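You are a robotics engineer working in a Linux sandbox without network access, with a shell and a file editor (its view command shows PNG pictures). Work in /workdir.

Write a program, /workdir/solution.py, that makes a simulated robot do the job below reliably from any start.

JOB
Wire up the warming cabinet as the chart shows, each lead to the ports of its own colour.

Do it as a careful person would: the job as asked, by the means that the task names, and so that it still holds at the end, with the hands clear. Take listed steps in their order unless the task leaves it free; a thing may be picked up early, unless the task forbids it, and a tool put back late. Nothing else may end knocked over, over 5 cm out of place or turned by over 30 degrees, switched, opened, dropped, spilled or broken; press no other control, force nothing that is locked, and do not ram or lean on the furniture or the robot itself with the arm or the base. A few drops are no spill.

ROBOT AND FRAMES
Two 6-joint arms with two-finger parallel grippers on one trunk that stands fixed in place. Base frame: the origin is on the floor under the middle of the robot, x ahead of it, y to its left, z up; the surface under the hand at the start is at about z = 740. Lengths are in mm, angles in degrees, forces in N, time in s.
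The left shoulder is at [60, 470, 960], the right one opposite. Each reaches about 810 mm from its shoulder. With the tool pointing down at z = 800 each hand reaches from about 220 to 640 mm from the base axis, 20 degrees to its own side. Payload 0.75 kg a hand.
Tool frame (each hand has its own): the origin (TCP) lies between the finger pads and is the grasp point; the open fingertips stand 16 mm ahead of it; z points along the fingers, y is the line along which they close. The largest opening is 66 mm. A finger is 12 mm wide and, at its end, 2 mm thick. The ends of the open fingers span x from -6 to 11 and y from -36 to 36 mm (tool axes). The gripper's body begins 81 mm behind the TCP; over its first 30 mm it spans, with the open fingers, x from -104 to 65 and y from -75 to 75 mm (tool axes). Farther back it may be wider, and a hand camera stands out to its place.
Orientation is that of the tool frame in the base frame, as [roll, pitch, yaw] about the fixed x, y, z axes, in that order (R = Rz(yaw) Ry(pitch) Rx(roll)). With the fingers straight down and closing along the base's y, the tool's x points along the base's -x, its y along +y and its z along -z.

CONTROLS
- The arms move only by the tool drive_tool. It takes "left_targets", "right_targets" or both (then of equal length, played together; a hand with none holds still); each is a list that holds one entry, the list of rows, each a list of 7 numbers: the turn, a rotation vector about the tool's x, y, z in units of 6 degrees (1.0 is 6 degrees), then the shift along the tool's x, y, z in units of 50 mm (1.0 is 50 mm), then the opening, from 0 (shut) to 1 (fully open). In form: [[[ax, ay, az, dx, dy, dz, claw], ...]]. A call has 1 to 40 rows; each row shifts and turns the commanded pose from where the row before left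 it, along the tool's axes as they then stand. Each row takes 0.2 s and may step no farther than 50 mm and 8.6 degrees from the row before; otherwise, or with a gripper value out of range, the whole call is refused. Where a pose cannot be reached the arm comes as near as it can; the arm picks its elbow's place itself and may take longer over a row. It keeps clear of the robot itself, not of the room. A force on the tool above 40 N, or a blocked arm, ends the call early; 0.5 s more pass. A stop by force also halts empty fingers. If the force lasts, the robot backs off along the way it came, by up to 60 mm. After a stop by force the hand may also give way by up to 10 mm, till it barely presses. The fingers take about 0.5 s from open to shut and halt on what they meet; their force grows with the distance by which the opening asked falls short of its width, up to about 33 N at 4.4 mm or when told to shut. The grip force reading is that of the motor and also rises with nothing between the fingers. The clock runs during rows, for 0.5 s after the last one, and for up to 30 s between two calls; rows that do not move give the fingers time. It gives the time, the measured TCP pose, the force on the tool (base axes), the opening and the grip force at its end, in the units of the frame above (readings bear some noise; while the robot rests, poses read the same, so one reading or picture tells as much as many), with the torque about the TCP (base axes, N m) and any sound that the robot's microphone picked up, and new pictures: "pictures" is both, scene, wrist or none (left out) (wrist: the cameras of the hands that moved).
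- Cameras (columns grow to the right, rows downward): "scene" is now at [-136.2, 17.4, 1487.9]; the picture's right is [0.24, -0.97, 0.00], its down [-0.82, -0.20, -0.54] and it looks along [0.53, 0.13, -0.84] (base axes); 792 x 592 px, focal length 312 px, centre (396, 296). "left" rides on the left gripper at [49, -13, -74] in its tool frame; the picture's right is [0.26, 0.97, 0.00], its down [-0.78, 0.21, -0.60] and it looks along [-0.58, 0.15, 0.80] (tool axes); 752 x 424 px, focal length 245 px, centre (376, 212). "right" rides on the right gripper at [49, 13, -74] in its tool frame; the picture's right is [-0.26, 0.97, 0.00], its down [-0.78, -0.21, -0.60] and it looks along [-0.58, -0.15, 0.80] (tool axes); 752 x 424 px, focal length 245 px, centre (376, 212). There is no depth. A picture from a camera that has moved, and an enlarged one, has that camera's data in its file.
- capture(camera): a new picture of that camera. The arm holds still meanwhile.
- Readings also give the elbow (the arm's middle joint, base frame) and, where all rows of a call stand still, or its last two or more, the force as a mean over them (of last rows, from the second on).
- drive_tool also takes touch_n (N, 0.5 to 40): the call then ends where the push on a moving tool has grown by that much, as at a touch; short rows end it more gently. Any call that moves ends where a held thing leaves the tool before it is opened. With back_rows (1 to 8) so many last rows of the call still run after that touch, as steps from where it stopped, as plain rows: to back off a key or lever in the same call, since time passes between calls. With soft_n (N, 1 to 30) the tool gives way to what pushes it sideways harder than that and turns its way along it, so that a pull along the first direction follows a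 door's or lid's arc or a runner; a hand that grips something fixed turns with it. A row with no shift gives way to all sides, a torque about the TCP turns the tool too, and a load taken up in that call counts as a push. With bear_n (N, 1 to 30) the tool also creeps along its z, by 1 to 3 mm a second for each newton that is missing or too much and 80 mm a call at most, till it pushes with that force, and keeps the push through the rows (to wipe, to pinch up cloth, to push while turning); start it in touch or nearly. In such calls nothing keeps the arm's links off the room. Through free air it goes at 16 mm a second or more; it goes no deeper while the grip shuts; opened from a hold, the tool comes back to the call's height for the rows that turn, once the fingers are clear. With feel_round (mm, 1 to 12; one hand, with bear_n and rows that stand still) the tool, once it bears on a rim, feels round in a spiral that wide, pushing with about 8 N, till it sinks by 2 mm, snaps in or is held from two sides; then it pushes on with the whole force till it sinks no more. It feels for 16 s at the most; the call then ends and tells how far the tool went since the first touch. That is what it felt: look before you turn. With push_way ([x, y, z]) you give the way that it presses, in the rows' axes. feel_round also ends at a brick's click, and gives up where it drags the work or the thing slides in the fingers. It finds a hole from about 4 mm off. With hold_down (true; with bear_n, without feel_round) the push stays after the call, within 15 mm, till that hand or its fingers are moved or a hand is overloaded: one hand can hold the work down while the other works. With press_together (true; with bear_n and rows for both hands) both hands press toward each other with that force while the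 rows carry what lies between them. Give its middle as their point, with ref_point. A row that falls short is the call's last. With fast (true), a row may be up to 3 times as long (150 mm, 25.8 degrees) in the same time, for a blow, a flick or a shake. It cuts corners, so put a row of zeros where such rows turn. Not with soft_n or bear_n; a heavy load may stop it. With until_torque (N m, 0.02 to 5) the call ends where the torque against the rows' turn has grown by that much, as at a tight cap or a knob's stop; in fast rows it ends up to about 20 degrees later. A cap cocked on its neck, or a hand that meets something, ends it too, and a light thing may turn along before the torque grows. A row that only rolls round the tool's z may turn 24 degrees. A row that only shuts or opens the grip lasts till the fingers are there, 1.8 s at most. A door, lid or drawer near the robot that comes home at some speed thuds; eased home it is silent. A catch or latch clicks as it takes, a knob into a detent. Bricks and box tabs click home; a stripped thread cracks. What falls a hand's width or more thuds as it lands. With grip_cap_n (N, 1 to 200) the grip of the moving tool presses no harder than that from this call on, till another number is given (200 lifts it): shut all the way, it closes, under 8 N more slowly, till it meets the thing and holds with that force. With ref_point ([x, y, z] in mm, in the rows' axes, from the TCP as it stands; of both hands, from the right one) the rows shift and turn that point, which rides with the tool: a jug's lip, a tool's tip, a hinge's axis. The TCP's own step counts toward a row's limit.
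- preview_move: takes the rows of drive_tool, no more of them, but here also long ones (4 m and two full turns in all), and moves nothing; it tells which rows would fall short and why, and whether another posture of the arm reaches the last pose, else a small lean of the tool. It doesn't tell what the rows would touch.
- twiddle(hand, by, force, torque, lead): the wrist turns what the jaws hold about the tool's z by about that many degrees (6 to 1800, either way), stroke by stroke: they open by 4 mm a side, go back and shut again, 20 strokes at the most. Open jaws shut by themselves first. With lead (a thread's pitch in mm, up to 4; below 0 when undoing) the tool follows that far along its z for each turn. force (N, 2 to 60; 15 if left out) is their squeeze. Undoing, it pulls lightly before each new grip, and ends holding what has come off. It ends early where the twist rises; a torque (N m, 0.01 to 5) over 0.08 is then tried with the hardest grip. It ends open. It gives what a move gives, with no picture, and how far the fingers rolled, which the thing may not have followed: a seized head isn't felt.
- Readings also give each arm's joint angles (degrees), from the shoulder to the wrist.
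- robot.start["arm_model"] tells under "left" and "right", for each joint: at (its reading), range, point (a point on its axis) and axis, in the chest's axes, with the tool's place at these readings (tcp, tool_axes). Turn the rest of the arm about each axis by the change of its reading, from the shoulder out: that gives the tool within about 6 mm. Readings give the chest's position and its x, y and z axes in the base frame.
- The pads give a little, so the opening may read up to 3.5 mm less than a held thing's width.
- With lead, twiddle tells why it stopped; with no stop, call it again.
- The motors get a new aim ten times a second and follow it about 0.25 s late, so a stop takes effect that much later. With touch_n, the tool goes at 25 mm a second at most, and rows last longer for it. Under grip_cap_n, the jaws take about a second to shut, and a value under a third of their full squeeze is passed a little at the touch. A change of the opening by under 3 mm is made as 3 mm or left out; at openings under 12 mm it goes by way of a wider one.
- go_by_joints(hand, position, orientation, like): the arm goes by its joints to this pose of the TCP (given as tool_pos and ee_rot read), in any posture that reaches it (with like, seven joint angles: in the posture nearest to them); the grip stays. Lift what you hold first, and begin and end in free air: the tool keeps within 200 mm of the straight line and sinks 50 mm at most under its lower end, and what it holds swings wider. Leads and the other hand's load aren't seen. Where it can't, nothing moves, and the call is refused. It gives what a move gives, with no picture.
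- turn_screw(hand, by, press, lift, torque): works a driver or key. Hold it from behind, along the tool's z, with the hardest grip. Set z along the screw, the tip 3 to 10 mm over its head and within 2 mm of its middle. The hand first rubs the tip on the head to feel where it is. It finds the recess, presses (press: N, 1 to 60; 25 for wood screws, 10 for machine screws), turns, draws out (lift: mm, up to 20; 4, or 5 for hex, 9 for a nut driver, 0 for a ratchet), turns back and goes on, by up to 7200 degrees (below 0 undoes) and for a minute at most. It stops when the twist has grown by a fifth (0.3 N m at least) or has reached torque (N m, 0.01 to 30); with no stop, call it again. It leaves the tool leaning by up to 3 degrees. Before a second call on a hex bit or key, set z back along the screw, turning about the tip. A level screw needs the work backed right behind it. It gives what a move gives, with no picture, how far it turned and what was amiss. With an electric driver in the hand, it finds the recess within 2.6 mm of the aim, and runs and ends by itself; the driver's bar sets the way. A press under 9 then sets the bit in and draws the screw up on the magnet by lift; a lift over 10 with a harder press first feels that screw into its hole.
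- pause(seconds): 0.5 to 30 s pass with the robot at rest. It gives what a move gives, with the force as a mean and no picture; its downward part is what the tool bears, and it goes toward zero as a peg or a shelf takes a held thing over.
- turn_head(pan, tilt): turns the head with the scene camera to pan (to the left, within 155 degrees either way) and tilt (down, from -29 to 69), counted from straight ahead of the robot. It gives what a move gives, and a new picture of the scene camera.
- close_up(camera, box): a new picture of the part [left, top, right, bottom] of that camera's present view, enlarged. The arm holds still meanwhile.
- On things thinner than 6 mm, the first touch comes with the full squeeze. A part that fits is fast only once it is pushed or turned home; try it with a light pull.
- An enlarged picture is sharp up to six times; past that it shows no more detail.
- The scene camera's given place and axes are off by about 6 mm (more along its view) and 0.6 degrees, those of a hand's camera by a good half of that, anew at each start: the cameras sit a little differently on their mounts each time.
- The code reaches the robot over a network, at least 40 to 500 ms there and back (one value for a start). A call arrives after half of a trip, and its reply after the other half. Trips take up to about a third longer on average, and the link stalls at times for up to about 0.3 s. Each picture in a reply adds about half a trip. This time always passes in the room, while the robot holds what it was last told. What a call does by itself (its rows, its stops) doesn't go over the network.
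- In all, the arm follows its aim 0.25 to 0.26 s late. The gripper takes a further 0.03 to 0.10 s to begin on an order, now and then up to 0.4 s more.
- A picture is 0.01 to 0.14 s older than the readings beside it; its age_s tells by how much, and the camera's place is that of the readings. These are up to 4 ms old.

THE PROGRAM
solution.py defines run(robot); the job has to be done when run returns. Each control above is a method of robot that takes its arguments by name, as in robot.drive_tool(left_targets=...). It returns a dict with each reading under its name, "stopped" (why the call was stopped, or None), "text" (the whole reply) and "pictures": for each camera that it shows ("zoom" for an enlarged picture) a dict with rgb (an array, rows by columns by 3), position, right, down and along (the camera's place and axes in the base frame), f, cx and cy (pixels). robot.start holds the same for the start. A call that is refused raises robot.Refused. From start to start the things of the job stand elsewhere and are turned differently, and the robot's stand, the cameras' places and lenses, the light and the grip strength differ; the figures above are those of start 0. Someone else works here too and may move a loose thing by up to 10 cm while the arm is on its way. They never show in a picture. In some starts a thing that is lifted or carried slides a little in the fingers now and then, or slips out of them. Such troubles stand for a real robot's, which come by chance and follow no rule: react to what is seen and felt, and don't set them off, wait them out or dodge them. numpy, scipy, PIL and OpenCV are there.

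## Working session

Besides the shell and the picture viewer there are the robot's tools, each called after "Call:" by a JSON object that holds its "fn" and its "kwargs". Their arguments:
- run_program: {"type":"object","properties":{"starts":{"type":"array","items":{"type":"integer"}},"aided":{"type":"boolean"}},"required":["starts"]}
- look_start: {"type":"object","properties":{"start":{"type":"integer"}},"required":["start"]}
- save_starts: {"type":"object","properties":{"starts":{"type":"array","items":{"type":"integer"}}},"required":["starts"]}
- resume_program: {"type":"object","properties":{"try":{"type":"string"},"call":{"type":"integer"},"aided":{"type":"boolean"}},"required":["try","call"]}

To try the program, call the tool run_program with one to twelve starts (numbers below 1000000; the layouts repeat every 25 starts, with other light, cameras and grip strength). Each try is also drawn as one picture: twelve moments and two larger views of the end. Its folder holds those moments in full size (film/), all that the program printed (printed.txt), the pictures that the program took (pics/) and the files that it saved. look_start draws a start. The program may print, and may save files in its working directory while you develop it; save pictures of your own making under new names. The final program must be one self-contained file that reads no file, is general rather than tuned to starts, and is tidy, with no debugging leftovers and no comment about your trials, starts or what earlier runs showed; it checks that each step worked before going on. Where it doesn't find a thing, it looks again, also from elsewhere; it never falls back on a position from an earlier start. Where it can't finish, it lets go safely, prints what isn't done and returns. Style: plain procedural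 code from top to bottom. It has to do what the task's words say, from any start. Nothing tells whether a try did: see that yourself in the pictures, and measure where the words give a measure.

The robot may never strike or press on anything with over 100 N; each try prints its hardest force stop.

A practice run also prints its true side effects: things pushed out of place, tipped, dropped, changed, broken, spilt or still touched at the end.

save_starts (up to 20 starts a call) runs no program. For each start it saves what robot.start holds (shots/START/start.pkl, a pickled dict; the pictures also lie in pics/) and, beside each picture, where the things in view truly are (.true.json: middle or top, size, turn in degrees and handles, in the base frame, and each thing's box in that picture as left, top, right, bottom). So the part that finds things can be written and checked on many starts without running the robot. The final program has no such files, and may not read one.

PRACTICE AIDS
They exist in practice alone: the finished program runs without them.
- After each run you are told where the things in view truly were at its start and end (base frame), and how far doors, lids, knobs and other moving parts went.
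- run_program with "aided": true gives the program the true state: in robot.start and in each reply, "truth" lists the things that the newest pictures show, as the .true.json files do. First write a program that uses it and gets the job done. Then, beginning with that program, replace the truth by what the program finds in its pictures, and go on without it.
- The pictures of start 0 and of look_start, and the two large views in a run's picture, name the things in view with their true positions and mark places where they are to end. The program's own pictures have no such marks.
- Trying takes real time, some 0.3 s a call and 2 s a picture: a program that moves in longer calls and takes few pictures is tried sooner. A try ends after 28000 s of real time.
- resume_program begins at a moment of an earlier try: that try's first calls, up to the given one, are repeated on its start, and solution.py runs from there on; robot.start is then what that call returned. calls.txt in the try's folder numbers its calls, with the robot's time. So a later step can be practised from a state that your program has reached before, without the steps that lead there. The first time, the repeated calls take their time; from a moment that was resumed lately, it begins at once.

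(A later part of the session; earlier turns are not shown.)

```bash
cd /workdir && ls && wc -l src/* && cat src/a_head.py src/b_geo.py src/c_move.py
```

```text
dev
pics
runs
shots
solution.py
src
src_v21
src_v22
src_v23
start0
   84 src/a_head.py
  130 src/b_geo.py
  142 src/c_move.py
  220 src/d_vis.py
   60 src/e_survey.py
  133 src/f_cal.py
  190 src/g_plan.py
  246 src/h_hand.py
  122 src/i_main.py
 1327 total
"""Wire up the warming cabinet: push every plug into a port of its own colour.

The head camera finds the ports and the loose plugs. Each arm then calibrates
its camera on its own fingertips and its joints on the ports. Plug by plug, a
hand measures the plug, takes it, lines it up with its port, pushes it home
and checks that it is seated. Lengths are in mm, angles in degrees.
"""
import itertools
import math
from types import SimpleNamespace

import cv2
import numpy as np
from scipy.ndimage import gaussian_filter1d
from scipy.optimize import least_squares
from scipy.spatial.transform import Rotation

# The bench and the things on it.
BENCH_Z = 740.0
BOX_TOP = 852.0
CABINET_TOP = 878.0
LEADS_TOP = 785.0
PORT_HEIGHT = 40.0
RING_RADIUS = 13.1
PLUG_RADIUS = 7.0
PLUG_HALF = 15.0
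# Round parts, as pairs of place along the axis and radius.
BARREL = [(-15.0, 6.0), (-14.0, 7.0), (14.2, 7.0), (15.0, 6.2)]
BOOT = [(-25.0, 2.75), (-15.0, 4.1)]
RING = [(0.0, RING_RADIUS)]
HOLE_RADIUS = {"green": 2.15, "red": 3.2, "blue": 3.2, "orange": 3.2}
COLLAR_WIDTH = 0.72
PIN_LENGTH = {"green": 14.0, "red": 9.5, "blue": 9.5, "orange": 9.5}
PORT_COUNT = {"green": 1, "red": 2, "blue": 2, "orange": 2}
# Middle hue, hue tolerance and least saturation.
HUES = {"green": (135, 30, 0.36), "red": (353, 17, 0.45),
        "blue": (218, 18, 0.42), "orange": (24, 12, 0.58)}

# The robot.
JOINTS = [0, 1, 3, 4, 5, 6]
FULL_GAP = 66.0
NARROW_GAPS = [25.0, 20.0]
STIFFNESS = np.array([2.6, 4.0, 4.0, 3.0, 4.0, 3.0])  # N m a degree
PLATFORM_X = 166.0
PLATFORM_Z = 870.0
FINGERTIP = np.array([3.0, 0.0, 17.0])
# Corners of the hand with the fingers nearly shut, and with the open fingertips as well.
HAND_CORNERS = np.array([[x, side * y, z] for side in (1, -1) for x, y, z in (
    (-2, 15, 17), (-15, 34, -18), (-30, 55, -53), (-30, 78, -70), (-55, 25, -90), (-72, 25, -90), (-88, 25, -90),
    (-104, 25, -90), (25, 78, -95), (65, 25, -111))], float)
HAND_POINTS = np.vstack([HAND_CORNERS, FINGERTIP + [0, 36, 0], FINGERTIP - [0, 36, 0]])
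UP = np.array([0.0, 0.0, 1.0])

# Heights over a lying plug for the hand, and depths of the pin in the port.
HOVER_HEIGHT = 60.0
ARRIVE_HEIGHT = 65.0  # over the hovering hand
ENTRY_HEIGHT = 50.0
CARRY_HEIGHT = 56.0
CARRY_DEPTH = -30.0
LOOK_DEPTH = -15.0
# How far each push reaches ahead, try by try, and the widest gap that a seated barrel shows.
STRIDES = [2.5, 2.5, 4.0, 4.0, 7.0, 7.0]
SEATED_GAP = 2.4
# A carrying hand that falls this far behind its aim is being held back.
SNAG = 9.0
# Ways to hold a plug for its port or for another place on the bench: how unwelcome each is, the hand's tilt,
# the angle by which the closing fingers turn the plug, how far ahead of its middle they close,
# and the hand's roll round the plug at the end.
PORT_GRIPS = [SimpleNamespace(to_port=True, effort=abs(tilt - 30) / 6 + abs(skew) / 5 + abs(roll) / 15,
                              tilt=tilt, skew=skew, ahead=3.0, roll=roll)
              for tilt in (25, 30, 35, 40, 45) for skew in (0, 15, -15, 30, -30) for roll in (0, 15, -15, 30, -30)]
BENCH_GRIPS = [SimpleNamespace(to_port=False, effort=8 + abs(tilt - 20) / 10 + abs(skew) / 5 + abs(ahead) / 5,
                               tilt=tilt, skew=skew, ahead=ahead, roll=0)
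               for tilt in (0, 10, 20, 30, 40, 50) for skew in (0, 20, -20, 40, -40) for ahead in (0.0, -10.0)]
SEATING_GRIP = SimpleNamespace(tilt=35, skew=0, ahead=3.0)
MOST_TRIES = 8

# The map of the bench: its far left corner, its size in pixels, mm a pixel.
HEAD_AIMS = [(0, 52), (0, 60), (12, 47), (-12, 47)]
MAP_CORNER = np.array([700.0, 620.0])
MAP_SIZE = (2480, 1020)
MAP_STEP = 0.5


# ---------------------------------------------------------------- geometry

def unit(v):
    return v / np.linalg.norm(v)


def turn(vector):
    """Rotation matrix of a rotation vector in degrees."""
    return cv2.Rodrigues(np.radians(np.asarray(vector, float)))[0]


def turn_vector(matrix):
    return Rotation.from_matrix(matrix).as_rotvec(degrees=True)


def heading(yaw, pitch=0.0):
    yaw, pitch = math.radians(yaw), math.radians(pitch)
    return np.array([math.cos(yaw) * math.cos(pitch), math.sin(yaw) * math.cos(pitch), math.sin(pitch)])


def yaw_pitch(axis):
    return [math.degrees(math.atan2(axis[1], axis[0])),
            math.degrees(math.atan2(axis[2], math.hypot(axis[0], axis[1])))]


def angle_between(a, b):
    return math.degrees(math.atan2(np.linalg.norm(np.cross(a, b)), a @ b))


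def axis_frame(axis):
    """Frame with x along the axis and y level."""
    side = unit(np.cross(UP, axis))
    return np.column_stack([axis, side, np.cross(axis, side)])


def hand_axes(yaw, tilt):
    """Tool axes with the fingers tilted from straight down toward the heading yaw."""
    return turn([0, 0, yaw]) @ turn([0, 180 - tilt, 0])


def span(reach, step):
    return step * np.arange(-round(reach / step), round(reach / step) + 1)


def robust_fit(residuals, guess, scales):
    """Least squares that heeds outliers less and less."""
    for scale in scales:
        guess = least_squares(residuals, guess, loss="cauchy", f_scale=scale, max_nfev=25).x
    return guess


# -------------------------------------------------------------- kinematics

def make_arm(start, name):
    """What is known of one arm: its chain, its camera, its errors and its state."""
    model = start["arm_model"][name]
    chest, chest_axes = np.array(start["chest position"]), np.array(start["chest axes"]).T
    arm = SimpleNamespace(
        name=name, side=1 if name == "left" else -1,
        zero=np.array(model["at"])[JOINTS], limits=np.array(model["range"])[JOINTS],
        points=np.array(model["point"])[JOINTS] @ chest_axes.T + chest,
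        axes=[unit(chest_axes @ model["axis"][j]) for j in JOINTS],
        tcp=chest_axes @ model["tcp"] + chest,
        tool=Rotation.from_matrix(chest_axes @ np.array(model["tool_axes"]).T).as_matrix(),
        offset=np.zeros(6), sightings=[], ports={}, opening=1.0, face=400.0,
        lag={1: np.array([0.1, -0.3, 0.15, 0.3, 0.3, 0.1]), -1: np.array([-0.2, -2.0, -0.6, -0.4, -0.5, -0.15])})
    take_readings(arm, start)
    arm.aim = arm.q
    camera = as_view(start["pictures"][name])
    position, axes, _ = chain(arm, arm.q)
    arm.camera = SimpleNamespace(position=axes.T @ (camera.position - position), axes=axes.T @ camera.axes,
                                 f=camera.f, centre=camera.centre)
    arm.given_camera = arm.camera
    return arm


def chain(arm, q):
    """Tool position, tool axes and Jacobian (per degree) for these joint angles."""
    axes, shift, hinges, pivots = np.eye(3), np.zeros(3), [], []
    for axis, point, angle in zip(arm.axes, arm.points, q - arm.zero):
        hinges.append(axes @ axis)
        pivots.append(axes @ point + shift)
        axes = axes @ turn(axis * angle)
        shift = pivots[-1] - axes @ point
    position = axes @ arm.tcp + shift
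    hinges = np.array(hinges)
    return position, axes @ arm.tool, np.vstack([np.radians(np.cross(hinges, position - pivots)).T, hinges.T])


def tool_pose(arm, q=None):
    """Where the tool truly is at these joint readings (the present ones if left out)."""
    return chain(arm, (arm.q if q is None else q) + arm.offset)[:2]


def solve_chain(arm, position, axes, q):
    """Joint angles near q that give the pose, and how far they miss it."""
    for _ in range(40):
        at, at_axes, jacobian = chain(arm, q)
        miss = np.r_[position - at, turn_vector(axes @ at_axes.T)]
        if np.abs(miss).max() < 1e-3:
            break
        step = np.linalg.solve(jacobian.T @ jacobian + 1e-5 * np.eye(6), jacobian.T @ miss)
        q = q + step * min(1.0, 15.0 / np.abs(step).max())
    return q, np.abs(miss).max()


def joints_for(arm, position, axes, near):
    """Joint readings near the given ones that truly put the tool there, or None."""
    q, miss = solve_chain(arm, position, axes, near + arm.offset)
    q = (q - arm.offset + 180) % 360 - 180
    inside = np.all(q > arm.limits[:, 0] + 4) and np.all(q < arm.limits[:, 1] - 4)
    return q if miss < 0.05 and inside and q[2] > 15 else None


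def postures_for(arm, position, axes):
    """The postures, with the wrist bent either way, that put the tool there."""
    wrist = position - 200 * axes[:, 2] - arm.points[1]
    bearing = -arm.side * math.degrees(math.atan2(wrist[1], wrist[0]))
    for roll in (0, 90, -90):
        q = joints_for(arm, position, axes, np.array([bearing, 20.0, 100.0, roll, 40.0, bearing - roll]))
        if q is not None:
            flipped = joints_for(arm, position, axes, q * [1, 1, 1, 1, -1, 1] + [0, 0, 0, 180, 0, 180])
            return [q] if flipped is None else [q, flipped]
    return []


def nearest_posture(arm, position, axes):
    return min(postures_for(arm, position, axes), key=lambda q: np.abs(q - arm.q).sum(), default=None)


# ------------------------------------------------------------------ motion

def take_readings(arm, reply):
    position = np.array(reply[arm.name + "_tool_pos"], float)
    axes = Rotation.from_euler("xyz", reply[arm.name + "_ee_rot"], degrees=True).as_matrix()
    arm.q = refine_joints(arm, np.array(reply[arm.name + "_joint angles"])[JOINTS], position, axes)
    arm.gap = reply[arm.name + "_finger_gap"]
    arm.force = np.array(reply[arm.name + "_wrist_force"], float)
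    arm.reply = reply


def refine_joints(arm, q, position, axes):
    """Sharpen coarse joint readings with the finer reading of the tool's pose."""
    at, at_axes, jacobian = chain(arm, q)
    weights = np.array([1, 1, 1, 3, 3, 3])
    jacobian = jacobian * weights[:, None]
    miss = np.r_[position - at, turn_vector(axes @ at_axes.T)] * weights
    return q + np.linalg.solve(jacobian.T @ jacobian + 0.02 * np.eye(6), jacobian.T @ miss)


def room_around(arm, q):
    """How far the hand stays from the boxes, the chart behind them and the leads before them."""
    position, axes = tool_pose(arm, q)
    x, _, z = (position + HAND_POINTS @ axes.T).T
    return min(np.maximum(arm.face - x, z - CABINET_TOP).min(), arm.face + 110 - x.max(), z.min() - LEADS_TOP)


def room_along(arm, way):
    return min(room_around(arm, q) for start, end in zip(way, way[1:]) for q in np.linspace(start, end, 13))


def swing(robot, arm, q):
    """Turn all joints together to these readings."""
    aim = q + np.where(q > arm.q, arm.lag[1], arm.lag[-1])
    position, axes, _ = chain(arm, aim)
    try:
        reply = robot.go_by_joints(
            hand=arm.name, position=position.tolist(), like=np.insert(aim, 2, 0.0).tolist(),
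            orientation=Rotation.from_matrix(axes).as_euler("xyz", degrees=True).tolist())
    except robot.Refused:
        return False
    take_readings(arm, reply)
    arm.aim = arm.q if reply["stopped"] else aim
    return not reply["stopped"]


def go_to_posture(robot, arm, q):
    """Go through free air by the joints, with the shoulder raised on the way where the hand would sweep too low."""
    if q is None:
        return False
    lifts = np.outer([8, 16, 24, 32], [0, -1, 0, 0, 0, 0])
    ways = [[arm.q, q]] + [[arm.q, arm.q + lift, q + lift, q] for lift in lifts]
    enough = min(22.0, room_around(arm, arm.q) - 5, room_around(arm, q) - 5)
    way = max(ways, key=lambda way: min(room_along(arm, way), enough))
    trace("   #lift", len(way), room_along(arm, way), enough) if room_along(arm, way) < enough - 3 else None
    return room_along(arm, way) > enough - 10 and all(swing(robot, arm, posture) for posture in way[1:])


def drive(robot, arm, aims, rest=1):
    """Play a list of joint aims as rows, then rest for some rows."""
    position, axes, _ = chain(arm, arm.aim)
    rows = []
    for aim in aims:
        new_position, new_axes, _ = chain(arm, aim)
        rows.append([*(turn_vector(axes.T @ new_axes) / 6), *(axes.T @ (new_position - position) / 50), arm.opening])
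        position, axes = new_position, new_axes
    rows += [[0, 0, 0, 0, 0, 0, arm.opening]] * rest
    try:
        reply = robot.drive_tool(**{arm.name + "_targets": [np.array(rows, float).tolist()]})
    except robot.Refused:
        return False
    take_readings(arm, reply)
    arm.aim = arm.q if reply["stopped"] else [arm.aim, *aims][-1]
    return not reply["stopped"]


def set_gap(robot, arm, gap):
    arm.opening = gap / FULL_GAP
    return drive(robot, arm, [], rest=2)


def relax(robot, arm):
    """Take back any push: aim each joint at the middle of the play that its friction leaves."""
    aim = arm.q + (arm.lag[1] + arm.lag[-1]) / 2
    return drive(robot, arm, [arm.aim + share * (aim - arm.aim) for share in (0.34, 0.67, 1.0)])


def line_of_joints(arm, q, position, axes, step):
    """Joint readings along the straight way from q to a pose, or None."""
    start, start_axes = tool_pose(arm, q)
    twist = turn_vector(axes @ start_axes.T)
    count = min(38, math.ceil(max(np.linalg.norm(position - start) / step, np.linalg.norm(twist) / 4, 1)))
    path = [q]
    for share in np.arange(1, count + 1) / count:
        path.append(joints_for(arm, start + share * (position - start), turn(share * twist) @ start_axes, path[-1]))
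        if path[-1] is None or np.abs(path[-1] - path[-2]).max() > 90:
            return None
    return path[1:]


def stroke(robot, arm, position, axes, step=10.0, learn=0.4):
    """Move in a straight line, aiming past each joint's goal by the lag that its friction causes."""
    path = line_of_joints(arm, arm.q, position, axes, step)
    if path is None:
        return False
    travel = path[-1] - arm.q
    moving = np.abs(travel) > [0.02, 0.02, 0.02, 0.08, 0.05, 0.15]
    lag = np.where(moving, np.where(travel > 0, arm.lag[1], arm.lag[-1]), arm.aim - path[-1])
    if not drive(robot, arm, [q + lag for q in path]):
        return False
    for way in (1, -1):
        arm.lag[way] += (moving & (travel * way > 0)) * learn * np.clip(path[-1] - arm.q, -1, 1)
    return True


def misses_by(arm, position, axes, point):
    """The way from where a point of the tool is to where this pose would have it."""
    at, at_axes = tool_pose(arm)
    return position + axes @ point - at - at_axes @ point


def settle(robot, arm, position, axes, point, tolerance):
    """Move to a pose and correct it, a few times at most, till that point of the tool is within the tolerance."""
    for _ in range(4):
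        moved = stroke(robot, arm, position, axes)
        trace("settle", misses_by(arm, position, axes, point))
        if not moved or np.all(np.abs(misses_by(arm, position, axes, point)) < tolerance):
            return


def park(robot, arm):
    """Take a hand up and to its side, out of the head camera's view of the bench."""
    position, axes = tool_pose(arm)
    place = np.array([320.0, 470.0 * arm.side, 1050.0])
    if position[2] < 870:
        for x in (max(position[0] - 45, min(position[0], 310.0)), position[0]):
            if stroke(robot, arm, np.array([x, position[1], 890.0]), axes, 20.0):
                break
    if np.linalg.norm(position - place) > 30:
        go_to_posture(robot, arm, nearest_posture(arm, place, hand_axes(0, 0)))
```

```bash
cd /workdir && cat src/h_hand.py src/i_main.py
```

```text
# --------------------------------------------------------- handling a plug

def measure_lying_plug(robot, arm, plug):
    """The plug that lies near the expected place, as the hand camera measures it, or None."""
    view = hand_view(robot, arm, plug.centre, 2.8)
    edges = find_edges(view)
    guesses = []
    for middle, pixels in blobs_near(view, plug.colour, plug.centre, (90, 900), 35.0):
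        pixels, centre = clear_of_fingers(arm, view, pixels), at_height(view, ray(view, middle), plug.centre[2])
        if len(pixels) >= 30:
            guesses += [fit_round_body(view, pixels, [BARREL, BOOT], centre, plug.axis, [0.01, 0.01, 3.0, 0.2, 2.0])[:2]]
    spans = [span(5, 0.6), span(1.6, 0.4), span(4, 0.5), span(5, 2.5), span(12, 4)]
    wide_spans = [span(12, 0.8), span(8, 0.5), span(2, 1), span(15, 3), [0]]
    for guess, search in [(guess, spans) for guess in guesses] + [((plug.centre, plug.axis), wide_spans)]:
        centre, axis, agreeing = match_parts(view, edges, [BARREL, BOOT], *guess, search, [0.02] * 5)
        trace("lying", centre, yaw_pitch(axis), agreeing, "expected", plug.centre)
        if (agreeing > 110 and -5 < centre[2] - plug.centre[2] < 10 and angle_between(axis, plug.axis) < 30
                and share_of_colour(view, plug.colour, centre, axis) > 0.4):
            return SimpleNamespace(colour=plug.colour, centre=centre, axis=axis)
    return None


def holds_plug(arm):
    return arm.opening == 0 and 10.5 < arm.gap < 14.5


def grasp(robot, arm, plug, grip):
    """Come down on a plug along the fingers and close them. Gives its place in the tool, or None."""
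    for height, tolerance in ((ENTRY_HEIGHT, [5.0, 5.0, 8.0]), (18.0, [2.0, 2.0, 5.0]), (0.0, [2.0, 2.0, 1.3])):
        pose = stand_off(*grasp_pose(plug, grip), height)
        settle(robot, arm, *pose, FINGERTIP, tolerance)
        if np.any(np.abs(misses_by(arm, *pose, FINGERTIP)) - tolerance > 1.5):
            return None
    set_gap(robot, arm, 0.0)
    trace("grasp", arm.gap, arm.force)
    if not holds_plug(arm):
        return None
    plug = turned_in_grip(plug, grip)
    held = in_tool(plug.colour, plug.centre, plug.axis, *tool_pose(arm))
    return in_tool(plug.colour, held.centre * [1, 0, 1], unit(held.axis * [1, 0, 1]), np.zeros(3), np.eye(3))


def look_at_held(robot, arm, held, target=None):
    """Measure how the plug sits in the fingers; None if it isn't there. Also measures a target port ahead."""
    if not holds_plug(arm):
        return None
    position, axes = tool_pose(arm)
    view = hand_view(robot, arm, position + axes @ (held.centre + 14 * held.axis), 3.0)
    edges = find_edges(view)
    centre, axis, agreeing = match_parts(
        view, edges, [BARREL, BOOT], view.tool + view.tool_axes @ (held.centre * [1, 0, 1]),
        view.tool_axes @ unit(held.axis * [1, 0, 1]),
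        [span(8, 0.7), [0], span(5, 0.3), [0], span(24, 2)], [0.02] * 5)
    trace("held", view.tool_axes.T @ (centre - view.tool), yaw_pitch(-view.tool_axes.T @ axis), agreeing)
    if agreeing < 95:
        return None
    if target:
        hole = HOLE_RADIUS[held.colour]
        at, _, agreeing = match_parts(view, edges, [RING, [(0.0, hole)], [(0.0, hole + COLLAR_WIDTH)]], target.centre,
                                      target.axis, [span(2.4, 0.8), span(6, 0.3), span(6, 0.3), [0], [0]], [0.5, 0.05, 0.05, 3, 3])
        trace("port", at, at - target.centre, agreeing)
        if agreeing > 90:
            target.centre = at
    return in_tool(held.colour, centre, axis, view.tool, view.tool_axes)


def fit_to_plug_in(held):
    """The barrel has to stand out ahead of the fingers, and the hand has to lean back from the port."""
    stands_out = (held.centre - FINGERTIP) @ held.axis + PLUG_HALF
    return stands_out > 5.5 and 20 < -yaw_pitch(-held.axis)[1] < 52


def carry(robot, arm, position, axes):
    """Move a held plug in short stages; False where it slips out or something holds its lead back."""
    start, start_axes = tool_pose(arm)
    twist = turn_vector(axes @ start_axes.T)
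    count = math.ceil(max(np.linalg.norm(position - start) / 20, np.linalg.norm(twist) / 12, 1))
    behind = math.inf
    for share in np.arange(1, count + 1) / count:
        pose = start + share * (position - start), turn(share * twist) @ start_axes
        if not stroke(robot, arm, *pose, 7.0, 0.2) or not holds_plug(arm):
            return False
        trace("carry", misses_by(arm, *pose, FINGERTIP), arm.force)
        before, behind = behind, np.linalg.norm(misses_by(arm, *pose, FINGERTIP))
        if behind > max(SNAG, before + 4):
            return False
    return True


def let_go(robot, arm):
    """Open the fingers without a push left in the arm, and lift them clear."""
    relax(robot, arm)
    set_gap(robot, arm, NARROW_GAPS[0])
    stroke(robot, arm, *stand_off(*tool_pose(arm), ENTRY_HEIGHT), 8.0)


def put_down(robot, arm, plug_height):
    """Draw back from the boxes, lower whatever the fingers still hold to just over the bench and let go."""
    relax(robot, arm)
    position, axes = tool_pose(arm)
    position[0] = min(position[0], arm.face - 75)
    if arm.gap > 1.5:
        stroke(robot, arm, position, axes, 5.0, 0.0)
    position[2] = plug_height + 1 - (axes @ FINGERTIP)[2]
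    if arm.gap > 1.5:
        stroke(robot, arm, position, axes, 5.0, 0.0)
    let_go(robot, arm)


def take_plug(robot, plan, plug, gap):
    """Measure a plug from above, take it and lift it. Gives its place in the tool, or None."""
    arm = plan.arm
    if not (set_gap(robot, arm, gap + abs(plan.grip.skew) / 4) and go_to_posture(robot, arm, plan.q)
            and stroke(robot, arm, *hover_pose(plug, plan.grip), 15.0)):
        return None
    plug = measure_lying_plug(robot, arm, plug)
    if not plug:
        return None
    held = grasp(robot, arm, plug, plan.grip)
    if not held:
        let_go(robot, arm)
        return None
    lifted = all(carry(robot, arm, *pose) for pose in way_up(held, *tool_pose(arm), plan.obstacles))
    held = look_at_held(robot, arm, held) if lifted else None
    if not held:
        put_down(robot, arm, plug.centre[2])
    return held


# ------------------------------------------------------------- plugging in

def tip_in_port(arm, held, target):
    """The pin's tip from the port's mouth: its depth, and how far it is off to the left and upward."""
    position, axes = tool_pose(arm)
    return axis_frame(target.axis).T @ (position + axes @ held.tip - target.centre)


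def line_up(robot, arm, held, target):
    """Bring the pin just before the hole, moving forward only so that the joints' friction stays the same."""
    for tolerance in (1.1, 1.1, 1.3, 1.5):
        for depth in (-9.0, -5.0, -1.5):
            if not stroke(robot, arm, *holding_pose(held, target, depth), 2.0, 0.3) or not holds_plug(arm):
                return False
            trace("line", depth, tip_in_port(arm, held, target))
        if np.linalg.norm(tip_in_port(arm, held, target)[1:]) < tolerance:
            return True
        stroke(robot, arm, *holding_pose(held, target, -14.0), 4.0, 0.3)
    return False


def push_home(robot, arm, held, target, stride):
    """Push in strides till the plug is heard to snap in. The aim leans against the way that the soft arm gives.

    While the pin is still outside the hole, the strides stay short and the push light."""
    aimed, push = tip_in_port(arm, held, target)[0], 0.0
    for _ in range(24):
        depth = tip_in_port(arm, held, target)[0]
        ahead = depth + (stride if depth > 3.0 else 2.5)
        here, there = (joints_for(arm, *holding_pose(held, target, at), arm.q) for at in (aimed, ahead))
        if here is None or there is None or push > (5.0 if depth < 1.3 else 30.0):
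            return False
        more = max(aimed - depth, -push)
        _, axes, jacobian = chain(arm, arm.q + arm.offset)
        lever = np.cross(axes @ held.tip, target.axis)
        torques = (np.degrees(jacobian[:3].T @ target.axis) + jacobian[3:].T @ lever) / 1000
        step = there - here + more * torques / STIFFNESS
        aimed, push = ahead, push + more
        moved = drive(robot, arm, [arm.aim + share * step for share in (0.5, 1.0)])
        trace("push", push, tip_in_port(arm, held, target), arm.force, arm.gap)
        if "snap" in arm.reply["text"] or "click" in arm.reply["text"]:
            return True
        if not moved or not holds_plug(arm) or depth > PIN_LENGTH[held.colour] + 3:
            return False
    return False


def plug_in(robot, arm, held, target):
    """Take the held plug to its port and push it home. False where the fingers have to put it down again."""
    if not fit_to_plug_in(held) or not all(carry(robot, arm, *pose) for pose in way_to_port(held, target)[:2]):
        return False
    for stride in STRIDES:
        settle(robot, arm, *holding_pose(held, target, LOOK_DEPTH), held.tip, 2.5)
        held = look_at_held(robot, arm, held, target)
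        if not held or not fit_to_plug_in(held):
            return False
        if line_up(robot, arm, held, target):
            if push_home(robot, arm, held, target, stride):
                return True
            relax(robot, arm)
        stroke(robot, arm, *holding_pose(held, target, LOOK_DEPTH - 8), 3.0, 0.0)
    return False


def measure_seat(robot, arm, colour, target):
    """The plug in a port, with the gap between its barrel and the port's face, or None if none is seen there.

    A plug that hangs crooked by its pin is given as not straight."""
    distance = np.linalg.norm(target.centre - tool_pose(arm)[0]) + 75
    view = hand_view(robot, arm, target.centre - 12 * target.axis, np.clip(distance / 40, 3.0, 6.0))
    edges = find_edges(view)
    ring, _, ring_agreeing = match_parts(view, edges, [RING], target.centre, target.axis,
                                         [[0], span(8, 0.3), span(10, 0.3), [0], [0]], [3, 0.05, 0.05, 3, 3])
    if ring_agreeing < 60:
        trace("seat no ring", ring_agreeing)
        return None
    target.centre = ring
    pivoted = [[(along - PLUG_HALF - 4, radius) for along, radius in part] for part in (BARREL, BOOT)]
    for straight, spans, firmness in (
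            (True, [span(6, 0.3), span(0.9, 0.3), span(0.6, 0.3), span(4, 2), span(4, 2)], [0.02, 1, 1, 0.3, 0.3]),
            (False, [span(6, 0.6) - 3, span(2, 1), span(3, 1), span(30, 3), span(24, 3) - 22], [0.1, 0.3, 0.3, 0.02, 0.02])):
        pivot, axis, agreeing = match_parts(view, edges, pivoted, ring, target.axis, spans, firmness)
        centre = pivot - (PLUG_HALF + 4) * axis
        sight = np.column_stack([-target.axis, view.position - centre])
        gap = np.linalg.lstsq(sight, view.position - ring, rcond=None)[0][0] - PLUG_HALF
        trace("seat", straight, ring_agreeing, gap, agreeing, share_of_colour(view, colour, centre, axis), centre, yaw_pitch(axis))
        if agreeing > 115 and share_of_colour(view, colour, centre, axis) > 0.5:
            return SimpleNamespace(colour=colour, straight=straight, gap=gap, axis=target.axis if straight else axis,
                                   centre=ring - (PLUG_HALF + gap) * target.axis if straight else centre)
    return None


def is_home(plug):
    return plug.straight and plug.gap <= SEATED_GAP


def set_right(robot, arm, plug, target):
    """Push home a plug that stands part way out of its port, or lay one that hangs crooked on the bench."""
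    taking = grasp_pose(plug, SEATING_GRIP)
    position, axes = stand_off(*taking, ENTRY_HEIGHT)
    postures = [q for q in postures_for(arm, position + ARRIVE_HEIGHT * UP, axes)
                if strain(arm, q, [(position, axes), taking]) < math.inf]
    if not (postures and set_gap(robot, arm, NARROW_GAPS[0]) and go_to_posture(robot, arm, postures[0])
            and stroke(robot, arm, position, axes, 15.0)):
        return
    plug = measure_seat(robot, arm, plug.colour, target)
    if not plug or is_home(plug):
        return
    held = grasp(robot, arm, plug, SEATING_GRIP)
    if held and not plug.straight:
        put_down(robot, arm, target.centre[2] - PORT_HEIGHT + PLUG_HALF)
        return
    if held:
        push_home(robot, arm, held, target, STRIDES[-1])
    let_go(robot, arm)


# ----------------------------------------------------------------- the job

def find_ports(robot):
    """Aim the head till it shows all ports. Gives its view and the ports from left to right, or None for these."""
    for pan, tilt in HEAD_AIMS:
        head = as_view(robot.turn_head(pan=pan, tilt=tilt)["pictures"]["scene"])
        ports = survey(head_views(robot, head))[0]
        if all(sum(port.colour == colour for port in ports) == count for colour, count in PORT_COUNT.items()):
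            return head, ports
    return head, None


def on_bench(ports, plugs):
    face = np.median([port.centre[0] for port in ports])
    return [plug for plug in plugs if plug.centre[0] < face - 8]


def search_with_hands(robot, arms, ports):
    """Look over the bench with the hand cameras till one shows a plug for an empty port."""
    middle = np.mean([port.centre for port in ports], axis=0) - [110.0, 0.0, PORT_HEIGHT]
    for arm in arms:
        for y in (0.0, 140.0, 280.0, 420.0):
            point = middle + [0.0, y * arm.side, 0.0]
            if look_at(robot, arm, point, 0, -15, 270.0):
                plugs = survey([hand_view(robot, arm, point, 1.6)])[1]
                for plug in plugs:
                    plug.centre = 2 * plug.centre - from_head(arm, ports, plug.centre)
                if pair_up(ports, on_bench(ports, plugs)):
                    park(robot, arm)
                    return on_bench(ports, plugs)
        park(robot, arm)
    return []


def find_loose_plugs(robot, head, arms, ports):
    """The plugs on the bench. A port that shows its hole counts as empty again."""
    empty, plugs = survey(head_views(robot, head))
    for port in ports:
        if any(np.linalg.norm(port.centre - other.centre) < 10 for other in empty):
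            port.filled = False
    plugs = on_bench(ports, plugs)
    if pair_up(ports, plugs) or all(port.filled or len(port.tries) >= MOST_TRIES for port in ports):
        return plugs
    return search_with_hands(robot, arms, ports)


def move_plug(robot, arms, ports, plug, index, grips):
    """One try at taking a plug to its port, or to a better place on the bench."""
    port = ports[index]
    gap = NARROW_GAPS[(len(port.tries) + (plug.clutter > 0.1)) % len(NARROW_GAPS)]
    plan = plan_job(arms, ports, plug, index, grips)
    if plan and index not in plan.arm.ports:
        measure_port(robot, plan.arm, ports, index)
        park(robot, plan.arm)
        plan = plan_job([plan.arm], ports, plug, index, grips)
    port.tries.append(plan)
    if not plan:
        trace("NOPLAN", port.colour, index, plug.centre, plug.axis)
        return
    trace("PLAN", port.colour, index, plan.arm.name, plan.grip.tilt, plan.grip.skew, plan.grip.roll, plan.grip.ahead, plan.cost, plan.q, "port" if plan.grip.to_port else "bench", len(grips), plug.centre, plan.target.centre, "call", robot.n[0])
    arm, plug = plan.arm, as_seen_by(plan.arm, ports, plug)
    held = take_plug(robot, plan, plug, gap)
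    if held and plan.grip.to_port:
        arrived = port.filled = plug_in(robot, arm, held, plan.target)
    else:
        arrived = held and all(carry(robot, arm, *pose) for pose in way_to_bench(held, plan.target))
    if arrived:
        let_go(robot, arm)
    elif held:
        put_down(robot, arm, plug.centre[2])
    trace("RESULT", port.colour, index, bool(arrived))
    park(robot, arm)


def inspect_ports(robot, arms, ports):
    """Look at every port from near by, and see to a plug that isn't home. Gives the ports seen to be right."""
    seated = []
    for arm in arms:
        for index, port in enumerate(ports):
            if arm is not max(arms, key=lambda other: (index in other.ports, other.side * port.centre[1])):
                continue
            centre, axis = port_pose(arm, ports, index)
            target, plug = SimpleNamespace(centre=centre, axis=axis, roll=0), None
            for yaw, tilt in ((0, 5), (-25, 5), (20, 15)):
                if not plug and look_at(robot, arm, centre, yaw * arm.side, tilt, 225.0):
                    plug = measure_seat(robot, arm, port.colour, target)
            port.filled = bool(plug) and plug.straight
            if plug and is_home(plug):
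                seated.append(port)
            elif plug:
                set_right(robot, arm, plug, target)
                park(robot, arm)
        park(robot, arm)
    return seated


def run(robot):
    arms = []
    for name in ("left", "right"):
        arm = make_arm(robot.start, name)
        if calibrate_camera(robot, arm):
            arms.append(arm)
        park(robot, arm)
    head, ports = find_ports(robot)
    if not ports:
        print("Not done: the ports were not found, so no lead is plugged in.")
        return
    arms = [arm for arm in arms if calibrate_joints(robot, arm, ports)]
    for _ in range(3):
        while True:
            plugs = find_loose_plugs(robot, head, arms, ports)
            if not pair_up(ports, plugs):
                break
            move_plug(robot, arms, ports, *next_move(ports, plugs))
        seated = inspect_ports(robot, arms, ports)
        if len(seated) == len(ports):
            break
    missing = [port.colour for port in ports if not any(port is other for other in seated)]
    if missing:
        print("Not done: no plug was seen to be home in these ports: " + ", ".join(missing))
    else:
        print("All plugs are home in the ports of their colour.")
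```

```bash
cd /workdir && cat src/d_vis.py src/e_survey.py
```

```text
# ---------------------------------------------------------------- pictures

def as_view(picture):
    axes = np.column_stack([picture["right"], picture["down"], picture["along"]])
    return SimpleNamespace(rgb=picture["rgb"], position=np.array(picture["position"], float),
                           axes=Rotation.from_matrix(axes).as_matrix(), f=picture["f"],
                           centre=np.array([picture["cx"], picture["cy"]]))


def project(view, points):
    seen = (np.atleast_2d(points) - view.position) @ view.axes
    return view.centre + view.f * seen[:, :2] / np.maximum(seen[:, 2:], 1.0)


def ray(view, pixel):
    return unit(view.axes @ np.append((pixel - view.centre) / view.f, 1.0))


def at_height(view, direction, z):
    return view.position + direction * (z - view.position[2]) / direction[2]


def enlarge(robot, name, camera, point, times):
    half = camera.centre / times
    middle = np.clip(project(camera, point)[0], half, 2 * camera.centre - half)
    reply = robot.close_up(camera=name, box=[*(middle - half).tolist(), *(middle + half).tolist()])
    return as_view(reply["pictures"]["zoom"])


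def hand_view(robot, arm, point, times):
    """An enlarged picture around a point, with the hand camera's true place."""
    position, axes = tool_pose(arm)
    view = enlarge(robot, arm.name, arm.camera, axes.T @ (point - position), times)
    axes = view.axes @ arm.given_camera.axes.T
    arm.q = refine_joints(arm, arm.q, view.position - axes @ arm.given_camera.position, axes)
    place_view(arm, view, arm.q)
    return view


def place_view(arm, view, q):
    view.q = q
    view.tool, view.tool_axes = tool_pose(arm, q)
    view.position = view.tool + view.tool_axes @ arm.camera.position
    view.axes = view.tool_axes @ arm.camera.axes


def as_hsv(rgb):
    return cv2.cvtColor(cv2.GaussianBlur(rgb, (0, 0), 0.9).astype(np.float32) / 255, cv2.COLOR_RGB2HSV)


def colour_masks(hsv):
    vivid = hsv[..., 1] * hsv[..., 2] > 0.07
    return {colour: ((np.abs((hsv[..., 0] - hue + 180) % 360 - 180) < tolerance) & (hsv[..., 1] > saturation)
                     & vivid).astype(np.uint8) for colour, (hue, tolerance, saturation) in HUES.items()}


def disc(diameter):
    return cv2.getStructuringElement(cv2.MORPH_ELLIPSE, (int(diameter) | 1,) * 2)


def contours_of(mask, least_area, kind=cv2.RETR_EXTERNAL):
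    contours = cv2.findContours(mask, kind, cv2.CHAIN_APPROX_NONE)[0]
    return [contour[:, 0] for contour in contours if cv2.contourArea(contour) > least_area]


def edge_points(view, contours):
    """Every third point of the contours, moved to the steepest change of colour across them."""
    picture = cv2.GaussianBlur(view.rgb.astype(np.float32), (0, 0), 0.6)
    across = np.arange(-4, 4.01, 0.25)
    found = [np.zeros((0, 2))]
    for contour in contours:
        points = gaussian_filter1d(contour.astype(float), 2.5, axis=0, mode="wrap")
        tangents = np.roll(points, -2, 0) - np.roll(points, 2, 0)
        normals = tangents[::3, ::-1] * [1, -1] / (np.linalg.norm(tangents[::3], axis=1)[:, None] + 1e-9)
        grid = (points[::3, None] + normals[:, None] * across[:, None]).astype(np.float32)
        profiles = cv2.remap(picture, grid[..., 0], grid[..., 1], cv2.INTER_LINEAR, borderMode=cv2.BORDER_REPLICATE)
        contrast = profiles[:, -4:].mean(1) - profiles[:, :4].mean(1)
        slopes = np.maximum(np.diff(np.einsum("ijk,ik->ij", profiles, contrast)), 0)
        slopes = np.maximum(slopes - 0.4 * slopes.max(1, keepdims=True), 0)
        shifts = slopes @ (across[1:] - 0.125) / (slopes.sum(1) + 1e-9)
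        found.append(points[::3] + normals * shifts[:, None] + 0.5)
    found = np.vstack(found)
    return found[np.all((found > 4) & (found < np.array(view.rgb.shape[1::-1]) - 4), axis=1)]


def round_body(centre, axis, profile):
    """Points on a body of revolution, given by pairs of place along the axis and radius."""
    angles = np.linspace(0, 2 * np.pi, 64, endpoint=False)
    circle = np.column_stack([np.cos(angles), np.sin(angles)]) @ axis_frame(axis)[:, 1:].T
    return np.vstack([centre + along * axis + radius * circle for along, radius in profile])


def finger_body(gap, side, length):
    """Corners of the last stretch of one finger, in tool axes."""
    return FINGERTIP + np.array([[x, side * (gap / 2 + y), -back] for back in (0, length)
                                 for x in (5 + 0.163 * back, -5 - 0.369 * back)
                                 for y in (0.104 * back, 1.75 + 0.532 * back)])


def outline(view, body):
    pixels = project(view, body)
    return pixels[cv2.convexHull(pixels.astype(np.float32), returnPoints=False)[:, 0]]


def outside_by(view, body, pixels):
    """How many pixels the points lie outside the outline of a convex body."""
    corners = outline(view, body)
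    normals = (np.roll(corners, -1, 0) - corners)[:, ::-1] * [1, -1]
    normals /= np.linalg.norm(normals, axis=1)[:, None] + 1e-12
    return (pixels @ normals.T - (normals * corners).sum(1)).max(1)


def off_outlines(view, parts, centre, axis, pixels):
    """How far each point lies from the nearest outline of these round parts."""
    misses = np.array([outside_by(view, round_body(centre, axis, part), pixels) for part in parts])
    return misses[np.abs(misses).argmin(0), np.arange(len(pixels))]


def clear_of_fingers(arm, view, pixels):
    for side in (1, -1):
        finger = view.tool + finger_body(arm.gap, side, 60) @ view.tool_axes.T
        pixels = pixels[outside_by(view, finger, pixels) > view.f / 150]
    return pixels


def fit_round_body(view, pixels, parts, centre, axis, firmness, scales=(6, 2, 0.6)):
    """Fit centre and axis to edge points; firmness holds each of the five near its guess.

    Also gives the length of outline, in mm, that the points agree with."""
    guess = np.r_[centre, yaw_pitch(axis)]

    def misses(x):
        return off_outlines(view, parts, x[:3], heading(*x[3:]), pixels)

    def residuals(x):
        return np.r_[misses(x), np.tile((x - guess) * firmness / 4, 16)]

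    x = robust_fit(residuals, guess, scales)
    pixel_size = (x[:3] - view.position) @ view.axes[:, 2] / view.f
    return x[:3], heading(*x[3:]), np.sum(np.abs(misses(x)) < 1.0) * 3.3 * pixel_size


def find_edges(view):
    """The edges of a picture, those in shadow too: points on them, and a map of how near each pixel is to one."""
    picture = cv2.GaussianBlur(np.sqrt(view.rgb.astype(np.float32) + 6), (0, 0), 1.5)
    slopes = [cv2.Sobel(picture, cv2.CV_32F, *order) for order in ((1, 0), (0, 1))]
    grain = np.median(np.hypot(*slopes).max(2))
    edges = cv2.Canny(*[(slope * 100).astype(np.int16) for slope in slopes], 280 * grain, 500 * grain, L2gradient=True)
    chains = [line[:, 0] for line in cv2.findContours(edges, cv2.RETR_LIST, cv2.CHAIN_APPROX_NONE)[0] if len(line) > 30]
    nearness = np.exp(-0.5 * (cv2.distanceTransform(255 - edges, cv2.DIST_L2, 3) / 2.5) ** 2)
    nearness[[0, -1]] = nearness[:, [0, -1]] = 0
    return edge_points(view, chains), nearness


def outline_points(view, body):
    """Points in space, about 1 mm apart, along the outline that a convex body shows."""
    corners = body[cv2.convexHull(project(view, body).astype(np.float32), returnPoints=False)[:, 0]]
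    corners = np.vstack([corners, corners[:1]])
    length = np.r_[0, np.cumsum(np.linalg.norm(np.diff(corners, axis=0), axis=1))]
    return np.column_stack([np.interp(np.arange(0, length[-1], 1.0), length, values) for values in corners.T])


def match_parts(view, edges, parts, centre, axis, spans, firmness):
    """Search for the poses of round parts that match the edges well, fit them and give the best.

    The spans are the shifts along, across and up, and the turns in yaw and pitch, that are tried."""
    pixels, nearness = edges
    frame = axis_frame(axis)
    points = np.vstack([outline_points(view, round_body(centre, axis, part)) for part in parts]) - centre
    shifts = np.stack(np.meshgrid(*spans[:3]), -1).reshape(-1, 3) @ frame.T
    poses, fits = [], [(centre, axis, 0.0)]
    for yaw, pitch in itertools.product(*spans[3:]):
        turned = turn(yaw * frame[:, 2] + pitch * frame[:, 1])
        seen = project(view, (centre + shifts[:, None] + points @ turned.T).reshape(-1, 3)).astype(int)
        seen = np.clip(seen, 0, np.array(nearness.shape[::-1]) - 1)
        scores = nearness[seen[:, 1], seen[:, 0]].reshape(len(shifts), -1).mean(1)
        poses.append((scores.max(), centre + shifts[scores.argmax()], turned @ axis))
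    for _, *pose in sorted(poses, key=lambda pose: -pose[0])[:6]:
        near = pixels[np.abs(off_outlines(view, parts, *pose, pixels)) < 6]
        if len(near) >= 30:
            fits.append(fit_round_body(view, near, parts, *pose, firmness, (2, 0.6)))
    return max(fits, key=lambda fit: fit[2])


def share_of_colour(view, colour, centre, axis):
    """How much of a plug's barrel at this pose shows that colour."""
    barrel = np.zeros(view.rgb.shape[:2], np.uint8)
    cv2.fillConvexPoly(barrel, outline(view, round_body(centre, axis, BARREL)).astype(np.int32), 1)
    return np.sum(barrel & colour_masks(as_hsv(view.rgb))[colour]) / max(np.sum(barrel), 1)


def thick_blobs(masks, colour, scale, areas):
    """Middle and contour of each blob of a colour that is thicker than a cable; scale is pixels a mm.

    A ring counts with its hole, and a plug with any cable that crosses it."""
    coloured = cv2.dilate(sum(masks.values()), disc(1.5 * scale))
    solid = masks[colour] | cv2.morphologyEx(masks[colour], cv2.MORPH_CLOSE, disc(7 * scale)) & coloured
    for hole in contours_of(1 - solid, 0, cv2.RETR_LIST):
        if cv2.contourArea(hole) < 90 * scale ** 2:
            cv2.drawContours(solid, [hole], -1, 1, -1)
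    for contour in contours_of(cv2.morphologyEx(solid, cv2.MORPH_OPEN, disc(9 * scale)), areas[0] * scale ** 2):
        moments = cv2.moments(contour)
        if moments["m00"] < areas[1] * scale ** 2:
            yield np.array([moments["m10"], moments["m01"]]) / moments["m00"], contour


def blobs_near(view, colour, point, areas, reach):
    """Middle and edge points of the thick blobs of a colour within reach of a point, the nearest first."""
    scale = view.f / max((point - view.position) @ view.axes[:, 2], 30.0)
    masks = colour_masks(as_hsv(view.rgb))
    edges = edge_points(view, contours_of(masks[colour], 5 * scale ** 2))
    expected = project(view, point)[0]
    found = []
    for middle, contour in thick_blobs(masks, colour, scale, areas):
        near = [cv2.pointPolygonTest(contour, tuple(pixel), True) > -2 * scale for pixel in edges]
        if np.linalg.norm(middle - expected) < reach * scale and any(near):
            found.append((middle, edges[near]))
    return sorted(found, key=lambda blob: np.linalg.norm(blob[0] - expected))


# ------------------------------------------------------ the map of the bench

def head_views(robot, head):
    return [enlarge(robot, "scene", head, np.array([390.0, y, BENCH_Z]), 1250 / head.f) for y in (380.0, -380.0, 0.0)]


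def map_bench(views):
    """Pictures merged into a view from above, true at the height of a lying plug's axis."""
    bench = np.zeros((MAP_SIZE[1], MAP_SIZE[0], 3), np.uint8)
    corners = np.array([[0, 0], [1, 0], [1, 1], [0, 1]], np.float32) * 200 + np.float32([MAP_SIZE[0] / 2, 400])
    for view in views:
        pixels = project(view, [from_map(corner) for corner in corners]).astype(np.float32) - 0.5
        bench = cv2.warpPerspective(view.rgb, cv2.getPerspectiveTransform(pixels, corners), MAP_SIZE,
                                    dst=bench, borderMode=cv2.BORDER_TRANSPARENT)
    return bench


def from_map(pixel):
    return np.append(MAP_CORNER - MAP_STEP * np.asarray(pixel)[::-1], BENCH_Z + PLUG_RADIUS)


def map_values(picture, points):
    pixels = np.rint((MAP_CORNER - np.atleast_2d(points)[:, :2]) / MAP_STEP).astype(int)
    return picture[np.clip(pixels[:, 0], 0, MAP_SIZE[1] - 1), np.clip(pixels[:, 1], 0, MAP_SIZE[0] - 1)]


def lying_plug(colour, centre, contour, light, coloured):
    """A plug on the map, with its axis from the black boot to the pin and the share of cables beside it."""
    moments = cv2.moments(contour)
    yaw = 0.5 * math.degrees(math.atan2(2 * moments["mu11"], moments["mu02"] - moments["mu20"]))
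    along, across = heading(yaw), heading(yaw + 90)
    ends = [np.sort(map_values(light, [centre + way * out * along + side * across
                                       for out in range(17, 27) for side in range(-5, 6)]))[:40].mean()
            for way in (1, -1)]
    beside = [centre + ahead * along + way * out * across
              for ahead in range(-12, 13) for out in range(11, 21) for way in (1, -1)]
    return SimpleNamespace(colour=colour, centre=centre, axis=along if ends[1] < ends[0] else -along,
                           clutter=map_values(coloured, beside).mean(), coloured=coloured)


def survey(views):
    """The empty ports, from left to right, and the plugs that these pictures from one place show."""
    hsv = as_hsv(map_bench(views))
    near_bench = hsv[500:850, :, 2]
    light = hsv[..., 2] / np.median(near_bench[near_bench > 0])
    masks = colour_masks(hsv)
    ports, plugs = [], []
    for colour, mask in masks.items():
        for middle, contour in thick_blobs(masks, colour, 1 / MAP_STEP, (200, 900)):
            centre = from_map(middle)
            rim = np.array([from_map(pixel) for pixel in contour[::3]])
            around = np.median(map_values(light, centre + 1.3 * (rim - centre)))
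            if around < 0.5 and map_values(mask, centre)[0] == 0:
                place = at_height(views[0], centre - views[0].position, BENCH_Z + PORT_HEIGHT)
                ports.append(SimpleNamespace(colour=colour, centre=place, filled=False, tries=[]))
            elif 0.4 < around < 1.35:
                plugs.append(lying_plug(colour, centre, contour, light, sum(masks.values())))
    return sorted(ports, key=lambda port: -port.centre[1]), plugs
```

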